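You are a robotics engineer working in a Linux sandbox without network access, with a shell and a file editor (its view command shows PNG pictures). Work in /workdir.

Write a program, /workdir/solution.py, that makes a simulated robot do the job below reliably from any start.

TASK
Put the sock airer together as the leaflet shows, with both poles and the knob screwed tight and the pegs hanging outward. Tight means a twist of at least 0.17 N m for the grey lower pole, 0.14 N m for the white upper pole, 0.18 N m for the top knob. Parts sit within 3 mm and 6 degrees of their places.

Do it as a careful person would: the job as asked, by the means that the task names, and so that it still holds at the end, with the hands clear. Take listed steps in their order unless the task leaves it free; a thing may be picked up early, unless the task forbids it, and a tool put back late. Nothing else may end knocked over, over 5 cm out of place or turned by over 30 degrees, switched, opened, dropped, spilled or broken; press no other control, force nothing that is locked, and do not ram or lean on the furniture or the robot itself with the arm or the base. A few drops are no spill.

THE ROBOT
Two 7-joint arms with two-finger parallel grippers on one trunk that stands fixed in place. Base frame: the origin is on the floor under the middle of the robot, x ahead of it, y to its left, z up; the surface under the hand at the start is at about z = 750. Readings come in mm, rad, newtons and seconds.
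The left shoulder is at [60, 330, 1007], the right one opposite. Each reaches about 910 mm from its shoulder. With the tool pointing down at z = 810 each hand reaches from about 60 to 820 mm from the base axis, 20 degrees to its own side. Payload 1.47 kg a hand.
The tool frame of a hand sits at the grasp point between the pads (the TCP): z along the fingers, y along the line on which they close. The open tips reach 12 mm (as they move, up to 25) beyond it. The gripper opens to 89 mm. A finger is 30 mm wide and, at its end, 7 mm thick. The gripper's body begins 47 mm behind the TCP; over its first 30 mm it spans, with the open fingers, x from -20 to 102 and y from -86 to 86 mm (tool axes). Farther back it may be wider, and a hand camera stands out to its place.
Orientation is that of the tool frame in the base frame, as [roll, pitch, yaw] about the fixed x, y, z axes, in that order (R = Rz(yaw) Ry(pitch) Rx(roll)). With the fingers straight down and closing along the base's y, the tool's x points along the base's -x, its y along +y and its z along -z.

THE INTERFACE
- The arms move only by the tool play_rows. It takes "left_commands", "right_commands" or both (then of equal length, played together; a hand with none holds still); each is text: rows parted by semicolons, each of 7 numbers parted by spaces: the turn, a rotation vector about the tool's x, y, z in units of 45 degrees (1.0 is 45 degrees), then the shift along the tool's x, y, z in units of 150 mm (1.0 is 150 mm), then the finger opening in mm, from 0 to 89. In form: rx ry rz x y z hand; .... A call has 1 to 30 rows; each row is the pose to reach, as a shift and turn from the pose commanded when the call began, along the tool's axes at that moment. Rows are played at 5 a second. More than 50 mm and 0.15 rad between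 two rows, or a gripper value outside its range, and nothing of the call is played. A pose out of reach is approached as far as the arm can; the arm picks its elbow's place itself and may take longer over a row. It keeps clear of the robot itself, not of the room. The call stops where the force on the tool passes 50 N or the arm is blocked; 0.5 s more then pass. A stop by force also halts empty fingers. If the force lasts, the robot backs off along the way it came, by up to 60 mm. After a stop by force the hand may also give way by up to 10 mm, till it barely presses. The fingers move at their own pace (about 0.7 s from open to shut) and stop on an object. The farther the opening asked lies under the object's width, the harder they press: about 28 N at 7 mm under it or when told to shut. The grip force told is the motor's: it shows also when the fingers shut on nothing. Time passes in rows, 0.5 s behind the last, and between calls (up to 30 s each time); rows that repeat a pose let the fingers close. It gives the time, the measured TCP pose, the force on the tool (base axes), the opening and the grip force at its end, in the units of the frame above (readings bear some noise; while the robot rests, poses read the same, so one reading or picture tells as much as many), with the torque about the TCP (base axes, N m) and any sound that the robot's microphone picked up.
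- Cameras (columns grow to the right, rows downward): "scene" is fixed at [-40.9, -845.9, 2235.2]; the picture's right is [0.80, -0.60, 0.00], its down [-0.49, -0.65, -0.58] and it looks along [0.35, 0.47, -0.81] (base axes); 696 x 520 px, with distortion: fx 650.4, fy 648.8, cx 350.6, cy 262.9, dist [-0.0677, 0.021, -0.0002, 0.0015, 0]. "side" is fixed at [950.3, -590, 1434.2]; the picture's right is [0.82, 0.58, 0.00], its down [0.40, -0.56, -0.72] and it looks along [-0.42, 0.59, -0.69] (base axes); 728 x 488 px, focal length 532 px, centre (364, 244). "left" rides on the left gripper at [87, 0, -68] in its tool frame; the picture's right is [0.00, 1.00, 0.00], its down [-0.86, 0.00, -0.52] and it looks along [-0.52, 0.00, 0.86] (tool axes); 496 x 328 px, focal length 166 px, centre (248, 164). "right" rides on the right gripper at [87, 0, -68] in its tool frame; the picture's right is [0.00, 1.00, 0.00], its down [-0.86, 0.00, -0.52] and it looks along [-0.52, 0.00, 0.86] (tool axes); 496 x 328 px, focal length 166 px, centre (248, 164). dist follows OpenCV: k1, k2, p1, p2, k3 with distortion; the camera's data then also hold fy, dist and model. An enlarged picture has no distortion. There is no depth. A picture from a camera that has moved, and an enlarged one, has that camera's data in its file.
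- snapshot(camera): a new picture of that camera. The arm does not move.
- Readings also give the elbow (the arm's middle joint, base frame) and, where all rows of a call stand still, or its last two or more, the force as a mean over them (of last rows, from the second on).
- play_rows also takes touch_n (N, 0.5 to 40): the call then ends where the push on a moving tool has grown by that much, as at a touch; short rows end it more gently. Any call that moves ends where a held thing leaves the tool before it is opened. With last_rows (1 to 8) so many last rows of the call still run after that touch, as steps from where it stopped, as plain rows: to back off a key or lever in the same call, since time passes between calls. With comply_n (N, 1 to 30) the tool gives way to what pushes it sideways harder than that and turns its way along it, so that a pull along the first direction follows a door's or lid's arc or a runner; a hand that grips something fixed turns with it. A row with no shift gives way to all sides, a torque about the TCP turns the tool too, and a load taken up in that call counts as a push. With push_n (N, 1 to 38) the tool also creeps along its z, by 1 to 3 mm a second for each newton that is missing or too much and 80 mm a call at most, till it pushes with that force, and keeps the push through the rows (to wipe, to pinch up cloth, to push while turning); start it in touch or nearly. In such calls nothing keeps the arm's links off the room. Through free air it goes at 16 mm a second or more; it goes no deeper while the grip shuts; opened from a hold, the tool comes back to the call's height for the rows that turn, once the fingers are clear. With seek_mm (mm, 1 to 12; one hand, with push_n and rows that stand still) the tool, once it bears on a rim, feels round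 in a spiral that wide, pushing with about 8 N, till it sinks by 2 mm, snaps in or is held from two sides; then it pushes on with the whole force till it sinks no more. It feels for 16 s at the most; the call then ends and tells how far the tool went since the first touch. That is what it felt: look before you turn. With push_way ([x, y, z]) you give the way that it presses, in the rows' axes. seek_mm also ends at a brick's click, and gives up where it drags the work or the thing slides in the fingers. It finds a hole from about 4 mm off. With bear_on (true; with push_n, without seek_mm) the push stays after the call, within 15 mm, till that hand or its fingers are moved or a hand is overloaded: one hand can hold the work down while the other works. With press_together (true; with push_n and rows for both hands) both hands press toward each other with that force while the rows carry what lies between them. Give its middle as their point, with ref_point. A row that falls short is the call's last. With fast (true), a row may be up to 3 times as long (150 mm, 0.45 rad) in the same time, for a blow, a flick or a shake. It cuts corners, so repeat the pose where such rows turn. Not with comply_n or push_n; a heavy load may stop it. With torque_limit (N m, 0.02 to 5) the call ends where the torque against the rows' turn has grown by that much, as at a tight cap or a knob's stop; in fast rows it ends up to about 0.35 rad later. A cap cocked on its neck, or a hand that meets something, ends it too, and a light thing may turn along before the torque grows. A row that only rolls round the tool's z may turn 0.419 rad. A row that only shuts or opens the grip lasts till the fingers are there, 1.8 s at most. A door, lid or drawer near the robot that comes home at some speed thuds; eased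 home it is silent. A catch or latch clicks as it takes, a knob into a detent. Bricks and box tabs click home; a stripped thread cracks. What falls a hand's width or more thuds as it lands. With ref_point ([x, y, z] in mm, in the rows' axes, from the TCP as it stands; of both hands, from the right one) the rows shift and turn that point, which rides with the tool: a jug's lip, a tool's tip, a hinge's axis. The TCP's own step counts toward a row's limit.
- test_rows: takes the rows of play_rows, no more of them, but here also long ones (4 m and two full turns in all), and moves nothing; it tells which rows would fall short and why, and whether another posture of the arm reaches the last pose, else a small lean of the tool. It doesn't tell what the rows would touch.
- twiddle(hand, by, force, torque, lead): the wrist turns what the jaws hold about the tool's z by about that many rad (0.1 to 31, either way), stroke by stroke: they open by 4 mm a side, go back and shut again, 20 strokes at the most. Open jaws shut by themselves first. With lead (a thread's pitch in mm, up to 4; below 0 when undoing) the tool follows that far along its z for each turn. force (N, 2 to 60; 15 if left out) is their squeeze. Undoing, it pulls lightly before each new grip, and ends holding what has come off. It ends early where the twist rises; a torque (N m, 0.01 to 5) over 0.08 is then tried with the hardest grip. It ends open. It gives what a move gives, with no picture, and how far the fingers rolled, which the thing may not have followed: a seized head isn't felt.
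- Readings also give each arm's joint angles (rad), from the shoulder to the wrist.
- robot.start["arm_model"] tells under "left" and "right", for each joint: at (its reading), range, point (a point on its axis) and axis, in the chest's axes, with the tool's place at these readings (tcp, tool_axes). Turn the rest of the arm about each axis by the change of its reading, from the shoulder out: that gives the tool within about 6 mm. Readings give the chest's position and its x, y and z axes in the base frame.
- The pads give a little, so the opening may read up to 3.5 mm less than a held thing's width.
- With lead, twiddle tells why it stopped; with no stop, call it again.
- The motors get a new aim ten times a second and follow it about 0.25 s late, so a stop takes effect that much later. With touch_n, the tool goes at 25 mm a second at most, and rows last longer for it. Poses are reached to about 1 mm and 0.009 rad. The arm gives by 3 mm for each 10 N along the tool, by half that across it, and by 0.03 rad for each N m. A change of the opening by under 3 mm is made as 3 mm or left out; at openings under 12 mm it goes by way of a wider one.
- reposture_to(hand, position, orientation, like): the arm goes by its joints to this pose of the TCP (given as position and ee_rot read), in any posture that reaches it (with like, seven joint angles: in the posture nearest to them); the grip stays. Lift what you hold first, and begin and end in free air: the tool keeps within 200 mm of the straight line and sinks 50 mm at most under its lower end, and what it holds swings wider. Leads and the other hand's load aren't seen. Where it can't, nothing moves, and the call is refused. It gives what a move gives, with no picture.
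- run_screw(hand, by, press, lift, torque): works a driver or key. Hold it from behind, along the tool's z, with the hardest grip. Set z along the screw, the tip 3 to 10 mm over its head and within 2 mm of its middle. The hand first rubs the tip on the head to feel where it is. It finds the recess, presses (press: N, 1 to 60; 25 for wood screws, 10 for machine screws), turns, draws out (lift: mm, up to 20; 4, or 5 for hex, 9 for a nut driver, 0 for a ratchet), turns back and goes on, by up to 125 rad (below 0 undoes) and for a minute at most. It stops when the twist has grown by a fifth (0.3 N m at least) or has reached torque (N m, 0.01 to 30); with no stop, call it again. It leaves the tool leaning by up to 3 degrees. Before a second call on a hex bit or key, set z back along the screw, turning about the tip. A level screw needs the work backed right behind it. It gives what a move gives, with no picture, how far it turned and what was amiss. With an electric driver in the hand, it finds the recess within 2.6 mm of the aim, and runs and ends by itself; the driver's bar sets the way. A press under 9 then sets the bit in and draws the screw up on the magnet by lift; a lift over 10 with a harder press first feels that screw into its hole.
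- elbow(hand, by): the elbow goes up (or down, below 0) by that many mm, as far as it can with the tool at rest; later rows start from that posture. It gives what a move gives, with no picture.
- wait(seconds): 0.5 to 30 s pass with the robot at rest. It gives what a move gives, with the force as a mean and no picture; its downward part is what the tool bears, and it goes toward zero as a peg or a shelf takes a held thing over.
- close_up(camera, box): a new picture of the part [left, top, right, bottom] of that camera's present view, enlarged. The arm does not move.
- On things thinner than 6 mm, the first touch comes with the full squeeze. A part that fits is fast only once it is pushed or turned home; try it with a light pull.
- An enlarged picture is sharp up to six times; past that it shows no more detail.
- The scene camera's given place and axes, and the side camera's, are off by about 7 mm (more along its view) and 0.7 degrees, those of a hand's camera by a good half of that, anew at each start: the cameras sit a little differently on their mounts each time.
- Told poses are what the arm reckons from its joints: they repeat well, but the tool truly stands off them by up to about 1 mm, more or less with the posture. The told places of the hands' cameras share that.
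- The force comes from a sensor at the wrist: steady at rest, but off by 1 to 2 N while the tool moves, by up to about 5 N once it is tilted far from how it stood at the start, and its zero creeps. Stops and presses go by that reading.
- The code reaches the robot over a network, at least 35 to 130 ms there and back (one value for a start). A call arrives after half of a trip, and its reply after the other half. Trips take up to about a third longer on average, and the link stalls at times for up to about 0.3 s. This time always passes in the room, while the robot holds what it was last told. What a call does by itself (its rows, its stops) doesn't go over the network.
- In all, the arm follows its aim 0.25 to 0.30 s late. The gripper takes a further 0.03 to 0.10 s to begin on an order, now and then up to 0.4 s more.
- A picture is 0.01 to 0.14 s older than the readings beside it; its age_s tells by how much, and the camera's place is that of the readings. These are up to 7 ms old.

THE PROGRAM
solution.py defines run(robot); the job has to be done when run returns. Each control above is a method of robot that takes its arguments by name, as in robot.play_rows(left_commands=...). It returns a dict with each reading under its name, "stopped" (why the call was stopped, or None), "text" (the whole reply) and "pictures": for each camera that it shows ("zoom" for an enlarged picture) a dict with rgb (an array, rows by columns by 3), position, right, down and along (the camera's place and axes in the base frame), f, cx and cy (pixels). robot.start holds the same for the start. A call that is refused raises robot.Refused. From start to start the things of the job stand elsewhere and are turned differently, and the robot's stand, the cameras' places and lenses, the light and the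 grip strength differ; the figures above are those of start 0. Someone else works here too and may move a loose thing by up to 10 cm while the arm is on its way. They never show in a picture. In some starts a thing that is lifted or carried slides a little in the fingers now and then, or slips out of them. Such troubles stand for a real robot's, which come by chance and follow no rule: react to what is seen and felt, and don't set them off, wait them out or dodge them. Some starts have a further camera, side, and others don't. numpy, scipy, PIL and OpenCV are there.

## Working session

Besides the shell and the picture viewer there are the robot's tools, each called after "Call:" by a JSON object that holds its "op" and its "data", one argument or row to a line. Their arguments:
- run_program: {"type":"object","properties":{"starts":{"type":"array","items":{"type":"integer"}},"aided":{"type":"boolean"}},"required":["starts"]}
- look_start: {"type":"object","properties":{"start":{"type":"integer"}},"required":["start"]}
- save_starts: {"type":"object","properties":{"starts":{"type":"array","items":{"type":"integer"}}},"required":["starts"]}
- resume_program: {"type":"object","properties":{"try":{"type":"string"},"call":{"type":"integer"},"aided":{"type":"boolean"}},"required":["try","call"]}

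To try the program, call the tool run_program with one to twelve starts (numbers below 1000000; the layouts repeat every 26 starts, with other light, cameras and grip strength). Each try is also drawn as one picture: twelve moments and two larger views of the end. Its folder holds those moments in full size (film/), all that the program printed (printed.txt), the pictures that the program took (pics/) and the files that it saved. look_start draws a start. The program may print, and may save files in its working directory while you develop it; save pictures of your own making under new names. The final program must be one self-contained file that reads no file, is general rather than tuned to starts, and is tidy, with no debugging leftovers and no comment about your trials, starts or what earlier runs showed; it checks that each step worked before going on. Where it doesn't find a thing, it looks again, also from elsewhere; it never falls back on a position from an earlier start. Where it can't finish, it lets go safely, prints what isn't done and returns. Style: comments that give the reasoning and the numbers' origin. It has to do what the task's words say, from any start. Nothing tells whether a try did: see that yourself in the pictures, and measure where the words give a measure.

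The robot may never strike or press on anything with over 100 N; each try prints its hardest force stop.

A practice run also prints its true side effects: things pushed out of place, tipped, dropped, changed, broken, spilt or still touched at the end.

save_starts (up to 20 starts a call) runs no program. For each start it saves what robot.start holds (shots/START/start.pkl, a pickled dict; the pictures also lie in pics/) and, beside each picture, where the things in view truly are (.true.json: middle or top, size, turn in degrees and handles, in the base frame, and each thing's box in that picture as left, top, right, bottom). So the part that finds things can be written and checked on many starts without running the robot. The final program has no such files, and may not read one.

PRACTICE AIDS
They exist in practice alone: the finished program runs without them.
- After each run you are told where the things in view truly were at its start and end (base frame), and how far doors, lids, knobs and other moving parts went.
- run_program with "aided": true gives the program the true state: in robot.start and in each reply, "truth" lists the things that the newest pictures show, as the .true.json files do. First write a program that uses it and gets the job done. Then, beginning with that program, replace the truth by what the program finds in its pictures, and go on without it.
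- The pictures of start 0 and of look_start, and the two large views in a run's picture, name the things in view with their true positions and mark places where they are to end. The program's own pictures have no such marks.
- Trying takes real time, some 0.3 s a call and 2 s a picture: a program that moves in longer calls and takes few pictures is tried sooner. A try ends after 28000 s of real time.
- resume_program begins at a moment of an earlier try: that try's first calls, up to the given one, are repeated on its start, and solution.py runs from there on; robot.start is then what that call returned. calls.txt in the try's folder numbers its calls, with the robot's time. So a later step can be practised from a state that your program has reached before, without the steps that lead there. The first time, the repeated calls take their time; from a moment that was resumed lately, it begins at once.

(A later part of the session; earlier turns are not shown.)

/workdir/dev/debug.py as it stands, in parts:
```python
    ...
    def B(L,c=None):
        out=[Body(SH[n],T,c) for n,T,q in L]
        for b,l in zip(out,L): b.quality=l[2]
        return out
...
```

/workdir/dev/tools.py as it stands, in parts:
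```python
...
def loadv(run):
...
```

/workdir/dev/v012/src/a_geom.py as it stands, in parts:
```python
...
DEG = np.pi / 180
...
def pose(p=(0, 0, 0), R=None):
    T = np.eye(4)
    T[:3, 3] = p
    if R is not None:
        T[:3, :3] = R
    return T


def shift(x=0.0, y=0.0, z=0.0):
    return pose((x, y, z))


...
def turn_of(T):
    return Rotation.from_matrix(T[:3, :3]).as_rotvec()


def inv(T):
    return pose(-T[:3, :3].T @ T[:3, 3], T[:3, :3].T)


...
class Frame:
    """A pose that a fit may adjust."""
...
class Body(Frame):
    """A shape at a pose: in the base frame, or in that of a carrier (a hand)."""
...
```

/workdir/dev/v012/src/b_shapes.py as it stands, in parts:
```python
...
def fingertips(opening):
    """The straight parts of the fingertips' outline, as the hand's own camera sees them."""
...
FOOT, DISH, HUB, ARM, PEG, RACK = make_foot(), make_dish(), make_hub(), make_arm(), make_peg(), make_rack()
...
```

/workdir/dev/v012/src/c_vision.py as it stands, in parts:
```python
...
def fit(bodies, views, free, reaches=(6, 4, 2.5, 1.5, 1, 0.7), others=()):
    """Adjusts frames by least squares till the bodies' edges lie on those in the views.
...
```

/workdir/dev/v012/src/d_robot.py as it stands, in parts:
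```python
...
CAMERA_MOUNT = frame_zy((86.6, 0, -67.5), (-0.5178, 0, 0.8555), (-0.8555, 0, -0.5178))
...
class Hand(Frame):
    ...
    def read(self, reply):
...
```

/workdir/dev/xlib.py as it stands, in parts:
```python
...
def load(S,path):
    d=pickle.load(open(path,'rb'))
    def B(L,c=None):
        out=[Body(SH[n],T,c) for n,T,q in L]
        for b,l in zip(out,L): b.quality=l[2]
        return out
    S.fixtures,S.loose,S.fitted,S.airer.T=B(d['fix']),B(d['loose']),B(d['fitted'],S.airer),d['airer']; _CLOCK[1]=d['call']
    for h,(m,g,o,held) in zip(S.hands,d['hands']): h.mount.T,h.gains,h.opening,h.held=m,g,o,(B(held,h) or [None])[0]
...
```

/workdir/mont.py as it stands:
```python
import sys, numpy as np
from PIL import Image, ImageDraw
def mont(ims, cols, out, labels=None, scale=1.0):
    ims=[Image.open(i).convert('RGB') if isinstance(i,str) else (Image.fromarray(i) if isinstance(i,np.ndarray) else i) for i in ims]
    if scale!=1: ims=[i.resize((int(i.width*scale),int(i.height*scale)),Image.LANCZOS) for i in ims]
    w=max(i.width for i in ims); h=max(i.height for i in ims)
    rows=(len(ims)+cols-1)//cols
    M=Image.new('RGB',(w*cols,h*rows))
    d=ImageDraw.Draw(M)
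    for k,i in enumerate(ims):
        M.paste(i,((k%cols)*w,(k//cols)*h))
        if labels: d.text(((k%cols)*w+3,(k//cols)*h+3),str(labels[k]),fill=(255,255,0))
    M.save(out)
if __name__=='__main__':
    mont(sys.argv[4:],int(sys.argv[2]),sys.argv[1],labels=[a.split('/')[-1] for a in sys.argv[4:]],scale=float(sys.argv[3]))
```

```bash
cd /workdir && cat > /tmp/t4.py <<'EOF'
exec(open('/workdir/dev/tools.py').read())
import glob
for f in sorted(glob.glob('/workdir/shots/*/start.pkl'),key=lambda f:int(f.split('/')[-2]))[:13]:
    s=pickle.load(open(f,'rb')); out=[]
    for k in ('left','right'):
        p=s['pictures'][k]; T=pose(s[k+'_position'],Rotation.from_euler('xyz',s[k+'_ee_rot']).as_matrix())
        C=pose(p['position'],Rotation.from_matrix(np.column_stack([p[a] for a in ('right','down','along')])).as_matrix()); E=inv(CAMERA_MOUNT)@inv(T)@C
        out+=[E[:3,3].round(1),(turn_of(E)/DEG).round(2),p['f']]
    print(f.split('/')[-2],*out)
EOF
python /tmp/t4.py; ./ev 012_start32 | grep -E "FIT right|held|lined|hover" | sed -n '18,44p' | cut -c1-140; ./sv 012_start32 12:23 14:23 16:23 13:23 15:23 17:23
```

```text
0 [-0.1 -0.4  0.5] [-0.09 -0.03  0.09] 166.1 [-0.5 -0.2 -0.2] [-0.1  -0.    0.04] 166.1
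1 [0.1 0.2 0.1] [-0.03  0.02  0.02] 166.1 [-0.7  0.5 -0. ] [-0.11  0.07  0.02] 166.1
2 [ 0.1 -0.1  0.4] [ 0.    0.06 -0.03] 166.1 [ 0.3 -0.4 -0.2] [ 0.01  0.08 -0.01] 166.1
3 [0.2 0.2 0.7] [-0.01 -0.03 -0.03] 166.1 [ 0.9  0.1 -0.1] [-0.03  0.01 -0.01] 166.1
4 [0.  0.  0.4] [ 0.07 -0.    0.04] 166.1 [0.6 0.6 0.2] [0.05 0.01 0.03] 166.1
5 [ 0.5 -0.4  0.1] [ 0.09 -0.09 -0.06] 166.1 [-0.6 -0.4 -0.4] [ 0.16 -0.01 -0.07] 166.1
6 [ 0.2 -0.4  0.2] [ 0.07 -0.02 -0.  ] 166.1 [-0.1 -0.1 -0.5] [ 0.1  -0.01  0.09] 166.1
7 [ 0.  -0.7  0.2] [-0.09 -0.04 -0.09] 166.1 [-0.7 -0.2 -0.2] [-0.07  0.01 -0.07] 166.1
8 [-0.5 -0.2  0.3] [ 0.07 -0.03 -0.17] 166.1 [-0.   0.4  0. ] [ 0.06  0.01 -0.09] 166.1
9 [ 0.  -0.7  0.3] [-0.03 -0.04  0.16] 166.1 [-0.6 -0.2 -0.1] [ 0.02 -0.03  0.16] 166.1
10 [-0.3  0.1  0.2] [0.07 0.1  0.02] 166.1 [0.3 0.5 0.2] [ 0.08  0.06 -0.02] 166.1
11 [ 0.1 -0.1  0.4] [ 0.01  0.08 -0.06] 166.1 [ 0.5  0.  -0.3] [-0.01  0.06  0.03] 166.1
12 [-0.1 -0.2  0.5] [ 0.03 -0.03  0.14] 166.1 [-0.1  1.   0. ] [0.12 0.05 0.12] 166.1
[308 621 55 p85] lined up 3 0.94 T([2.04 0.06 0.28] [0.3 1. 0.2]) base 0.96 T([0.18 -0.13 0.02] [-0.2 0.1 -0.]) 750.08
[327 653 59 p90] hover 0.85 [1.05 2.17 0.23] 0.05
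[333 661 59 p91] held 0.91 1 T([-0.08 -0.26 0.18] [0.1 -0.5 -0.2])
[333 661 59 p91] FIT right arm [-11. 19.05 175.] T([506.13 11.87 947.97] [135.7 -118.2 0.3])
[350 690 62 p94] lined up 3 0.91 T([0.75 -0.24 0.54] [1.1 0.6 0.3]) base 0.94 T([-0.2 -0.25 0.05] [-0. 0.1 0.5]) 749.84
[373 725 67 p99] hover 0.67 [1.46 1.5 0.03] 0.38
[379 734 67 p100] held 0.76 1 T([0.33 0.36 -0.41] [-0.1 -0. -0.1])
[379 734 67 p100] FIT right arm [-11. -19.05 175.] T([456.86 -96.72 944.38] [-153.2 -52.1 -48.3])
[392 753 68 p103] lined up 3 0.93 T([-1.46 -0.36 -1.15] [0.1 0.5 -0.2]) base 0.95 T([-0.19 -0.28 0.22] [-0.1 0.2 0.5]) 749.17
[409 774 69 p106] hover 0.92 [3.15 1.79 0.04] -0.69
[415 783 69 p107] held 0.81 1 T([0.07 -0.63 0.66] [-0.2 0.1 0.3])
[415 783 69 p107] FIT right arm [11. 19.05 175.] T([566.4 -11.8 946.49] [-57.7 170.5 0.1])
[431 809 71 p110] lined up 3 0.90 T([0.2 0.03 -5.9] [-0.3 -1. 0.2]) base 0.96 T([-0.19 -0.33 0.5] [-0.2 -0.1 0.6]) 749.28
[453 840 76 p116] hover 0.95 [0.13 0.33 -0.13] -0.07
[459 847 76 p117] held 0.83 1 T([-0.22 -0.38 -0.02] [-0.1 0.1 0.1])
[459 847 76 p117] FIT right arm [11. -19.05 175.] T([523.96 -123.57 946.26] [119.2 134.7 -0.1])
[469 859 78 p120] lined up 3 0.94 T([0.49 -0.23 -2.43] [-0.2 -0.3 0.2]) base 0.96 T([-0.01 -0.24 0.38] [-0.2 0.1 0.4]) 749.78
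[489 889 82 p125] hover 0.96 [0.45 -0.26 -0.2] -0.04
[495 896 82 p126] held 0.90 1 T([0.3 0.26 0.44] [-0.3 0.2 0.1])
[495 896 82 p126] FIT right arm [-22. 0. 175.] T([456.68 -26.59 947.72] [-35.7 -176.4 0.1])
[504 912 84 p129] lined up 3 0.96 T([-0.85 0.13 -1.68] [0.1 -0.2 -0.1]) base 0.94 T([-0.09 -0.31 0.22] [-0.1 0.1 0.4]) 750.58
[520 933 85 p132] hover 0.87 [0.05 0.11 -0.3] 0.00
[526 941 85 p133] held 0.90 1 T([-0.39 0.02 -0.19] [-0.1 0.3 -0.1])
[542 965 87 p136] lined up 3 0.90 T([-1.29 0.03 1.] [0.3 -0.2 -160.]) base 0.48 T([0.1 0.07 -0.] [-0.1 0.1 -0.]) 750.77
[559 990 91 p139] hover 0.79 [0.91 0.31 0.24] -0.05
[565 998 91 p140] held 0.87 1 T([-0.14 0.04 0.43] [-0. 0.1 -0.1])
[576 1013 94 p143] lined up 3 0.89 T([-0.95 0.08 0.4] [0.4 -1.2 -160.]) base 0.51 T([0.12 0.08 -0.13] [-0.1 0.1 -0.]) 750.86
```

View /workdir/pics/a.png

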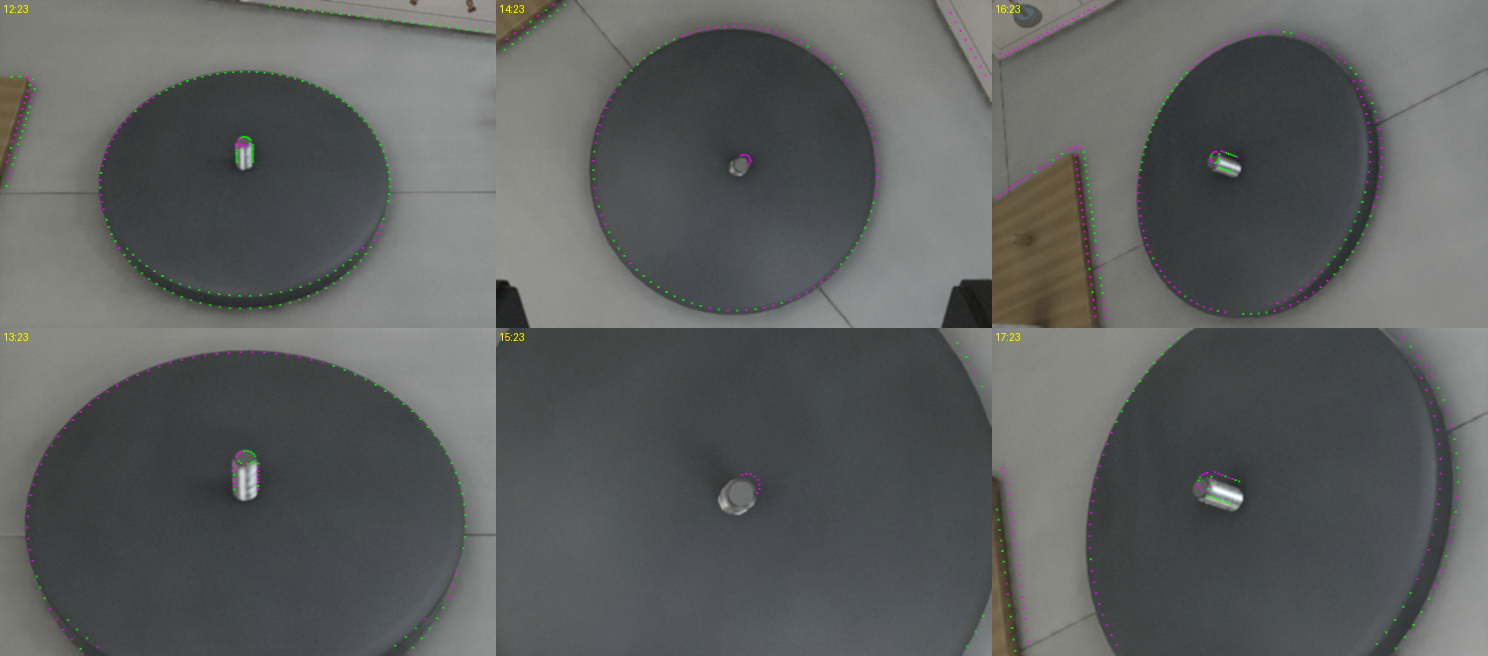

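```bash
cd /workdir && cat > /tmp/t5.py <<'EOF'
exec(open('/workdir/dev/tools.py').read())
np.set_printoptions(precision=2,suppress=True)
V=loadv('012_start32'); A=[V[i]() for i in range(0,40)]
cal=[v for v in A[4:22] if v.d['side']=='right']; tipv=cal[-3:]; cal=cal[:-4]; print(len(cal))
tiles=[v for v in A[31:40] if v.f>200]; M=Frame(tiles[0].mount.T); M0=M.T
for v in cal+tipv+tiles: v.mount=M
tips=[]
for v in tipv:
    v.own,v.station=[],Frame(shift(1e4*(1+len(tips)))); tips.append(Body(fingertips(v.d['w']),v.station.T))
st=V[42]().state; B=[b for b in st if b.shape in (ARM,PEG)]; rack=[b for b in st if b.shape is RACK]; foot=[b for b in A[24].state if b.shape is FOOT]
T0={v.station:v.station.T for v in cal+tiles}; B0=[b.T for b in B]
for slack in ((2e-4,.4),(1e-3,.4),(2e-5,.04)):
    for s in T0: s.T=T0[s]
    M.T=M0
    for b,T in zip(B,B0): b.T=T
    free={b:(.15,5) for b in B}|{M:(.005,2.5),foot[0]:(1e-4,1e-4,1e-4,10,10,.3)}|{s:slack for s in T0}
    fit(B+foot+tips,cal+tiles+tipv,free,(8,6,6,4,4,3,3,2,2,1.5,1,1,.7),rack)
    D=inv(M0)@M.T; print(slack,np.array([b.quality for b in B+foot+tips]),D[:3,3],turn_of(D)/DEG, 'z',np.array([b.T[2,3] for b in B[:5]]), foot[0].T[:3,3])
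    for s in T0: D=inv(T0[s])@s.T; print(' ',T0[s][:3,3].round(),(s.T-T0[s])[:3,3],turn_of(D)/DEG)
EOF
python /tmp/t5.py
```

```text
6
(0.0002, 0.4) [0.92 0.95 0.88 0.91 0.87 0.85 0.8  0.77 0.78 0.9  0.76 0.92 0.82 0.8  0.78] [ 0.44 -0.07 -0.03] [ 0.04 -0.13  0.16] z [780.23 780.77 780.36 779.75 780.08] [709.67 -50.19 750.45]
  [529. -52. 922.] [-1.23  0.47 -0.91] [ 0.   -0.01 -0.  ]
  [663. -82. 921.] [0.62 0.07 0.17] [-0.  0. -0.]
  [ 576. -150.  939.] [ 0.39 -0.48  0.1 ] [-0.  0. -0.]
  [ 457. -194.  991.] [-0.26  1.51 -0.41] [ 0.01 -0.   -0.01]
  [ 582. -344.  978.] [ 0.23 -0.81 -0.26] [-0.  0.  0.]
  [ 437. -464.  990.] [ 0.21 -0.83  0.62] [-0.01  0.    0.01]
(0.001, 0.4) [0.92 0.96 0.89 0.91 0.88 0.87 0.78 0.76 0.78 0.91 0.79 0.95 0.82 0.8  0.78] [ 0.3  -0.02 -0.1 ] [ 0.07 -0.09  0.08] z [779.24 779.97 779.75 779.05 779.32] [709.83 -50.53 750.63]
  [529. -52. 922.] [-0.94  0.24 -0.59] [ 0.01 -0.08 -0.01]
  [663. -82. 921.] [ 0.55 -0.23  0.21] [-0.04  0.02 -0.01]
  [ 576. -150.  939.] [ 0.29 -0.49  0.25] [-0.01  0.06 -0.01]
  [ 457. -194.  991.] [-0.41  1.14 -0.23] [ 0.2  -0.08 -0.05]
  [ 582. -344.  978.] [ 0.32 -0.33 -0.2 ] [-0.06  0.07  0.01]
  [ 437. -464.  990.] [ 0.1  -0.4   0.35] [-0.09  0.01  0.08]
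(2e-05, 0.04) [0.84 0.92 0.85 0.81 0.82 0.85 0.77 0.74 0.73 0.82 0.71 0.62 0.79 0.76 0.59] [1.39 0.12 1.26] [ 0.02 -0.55  0.26] z [780.16 782.18 780.74 779.67 778.46] [709.65 -48.68 751.58]
  [529. -52. 922.] [-0.02  0.01 -0.02] [ 0. -0.  0.]
  [663. -82. 921.] [0.   0.01 0.  ] [-0.  0. -0.]
  [ 576. -150.  939.] [ 0.02 -0.01 -0.  ] [-0.  0. -0.]
  [ 457. -194.  991.] [0.02 0.07 0.  ] [ 0.  0. -0.]
  [ 582. -344.  978.] [-0.07 -0.06 -0.  ] [-0. -0. -0.]
  [ 437. -464.  990.] [ 0.05 -0.01  0.  ] [-0.  0.  0.]
```

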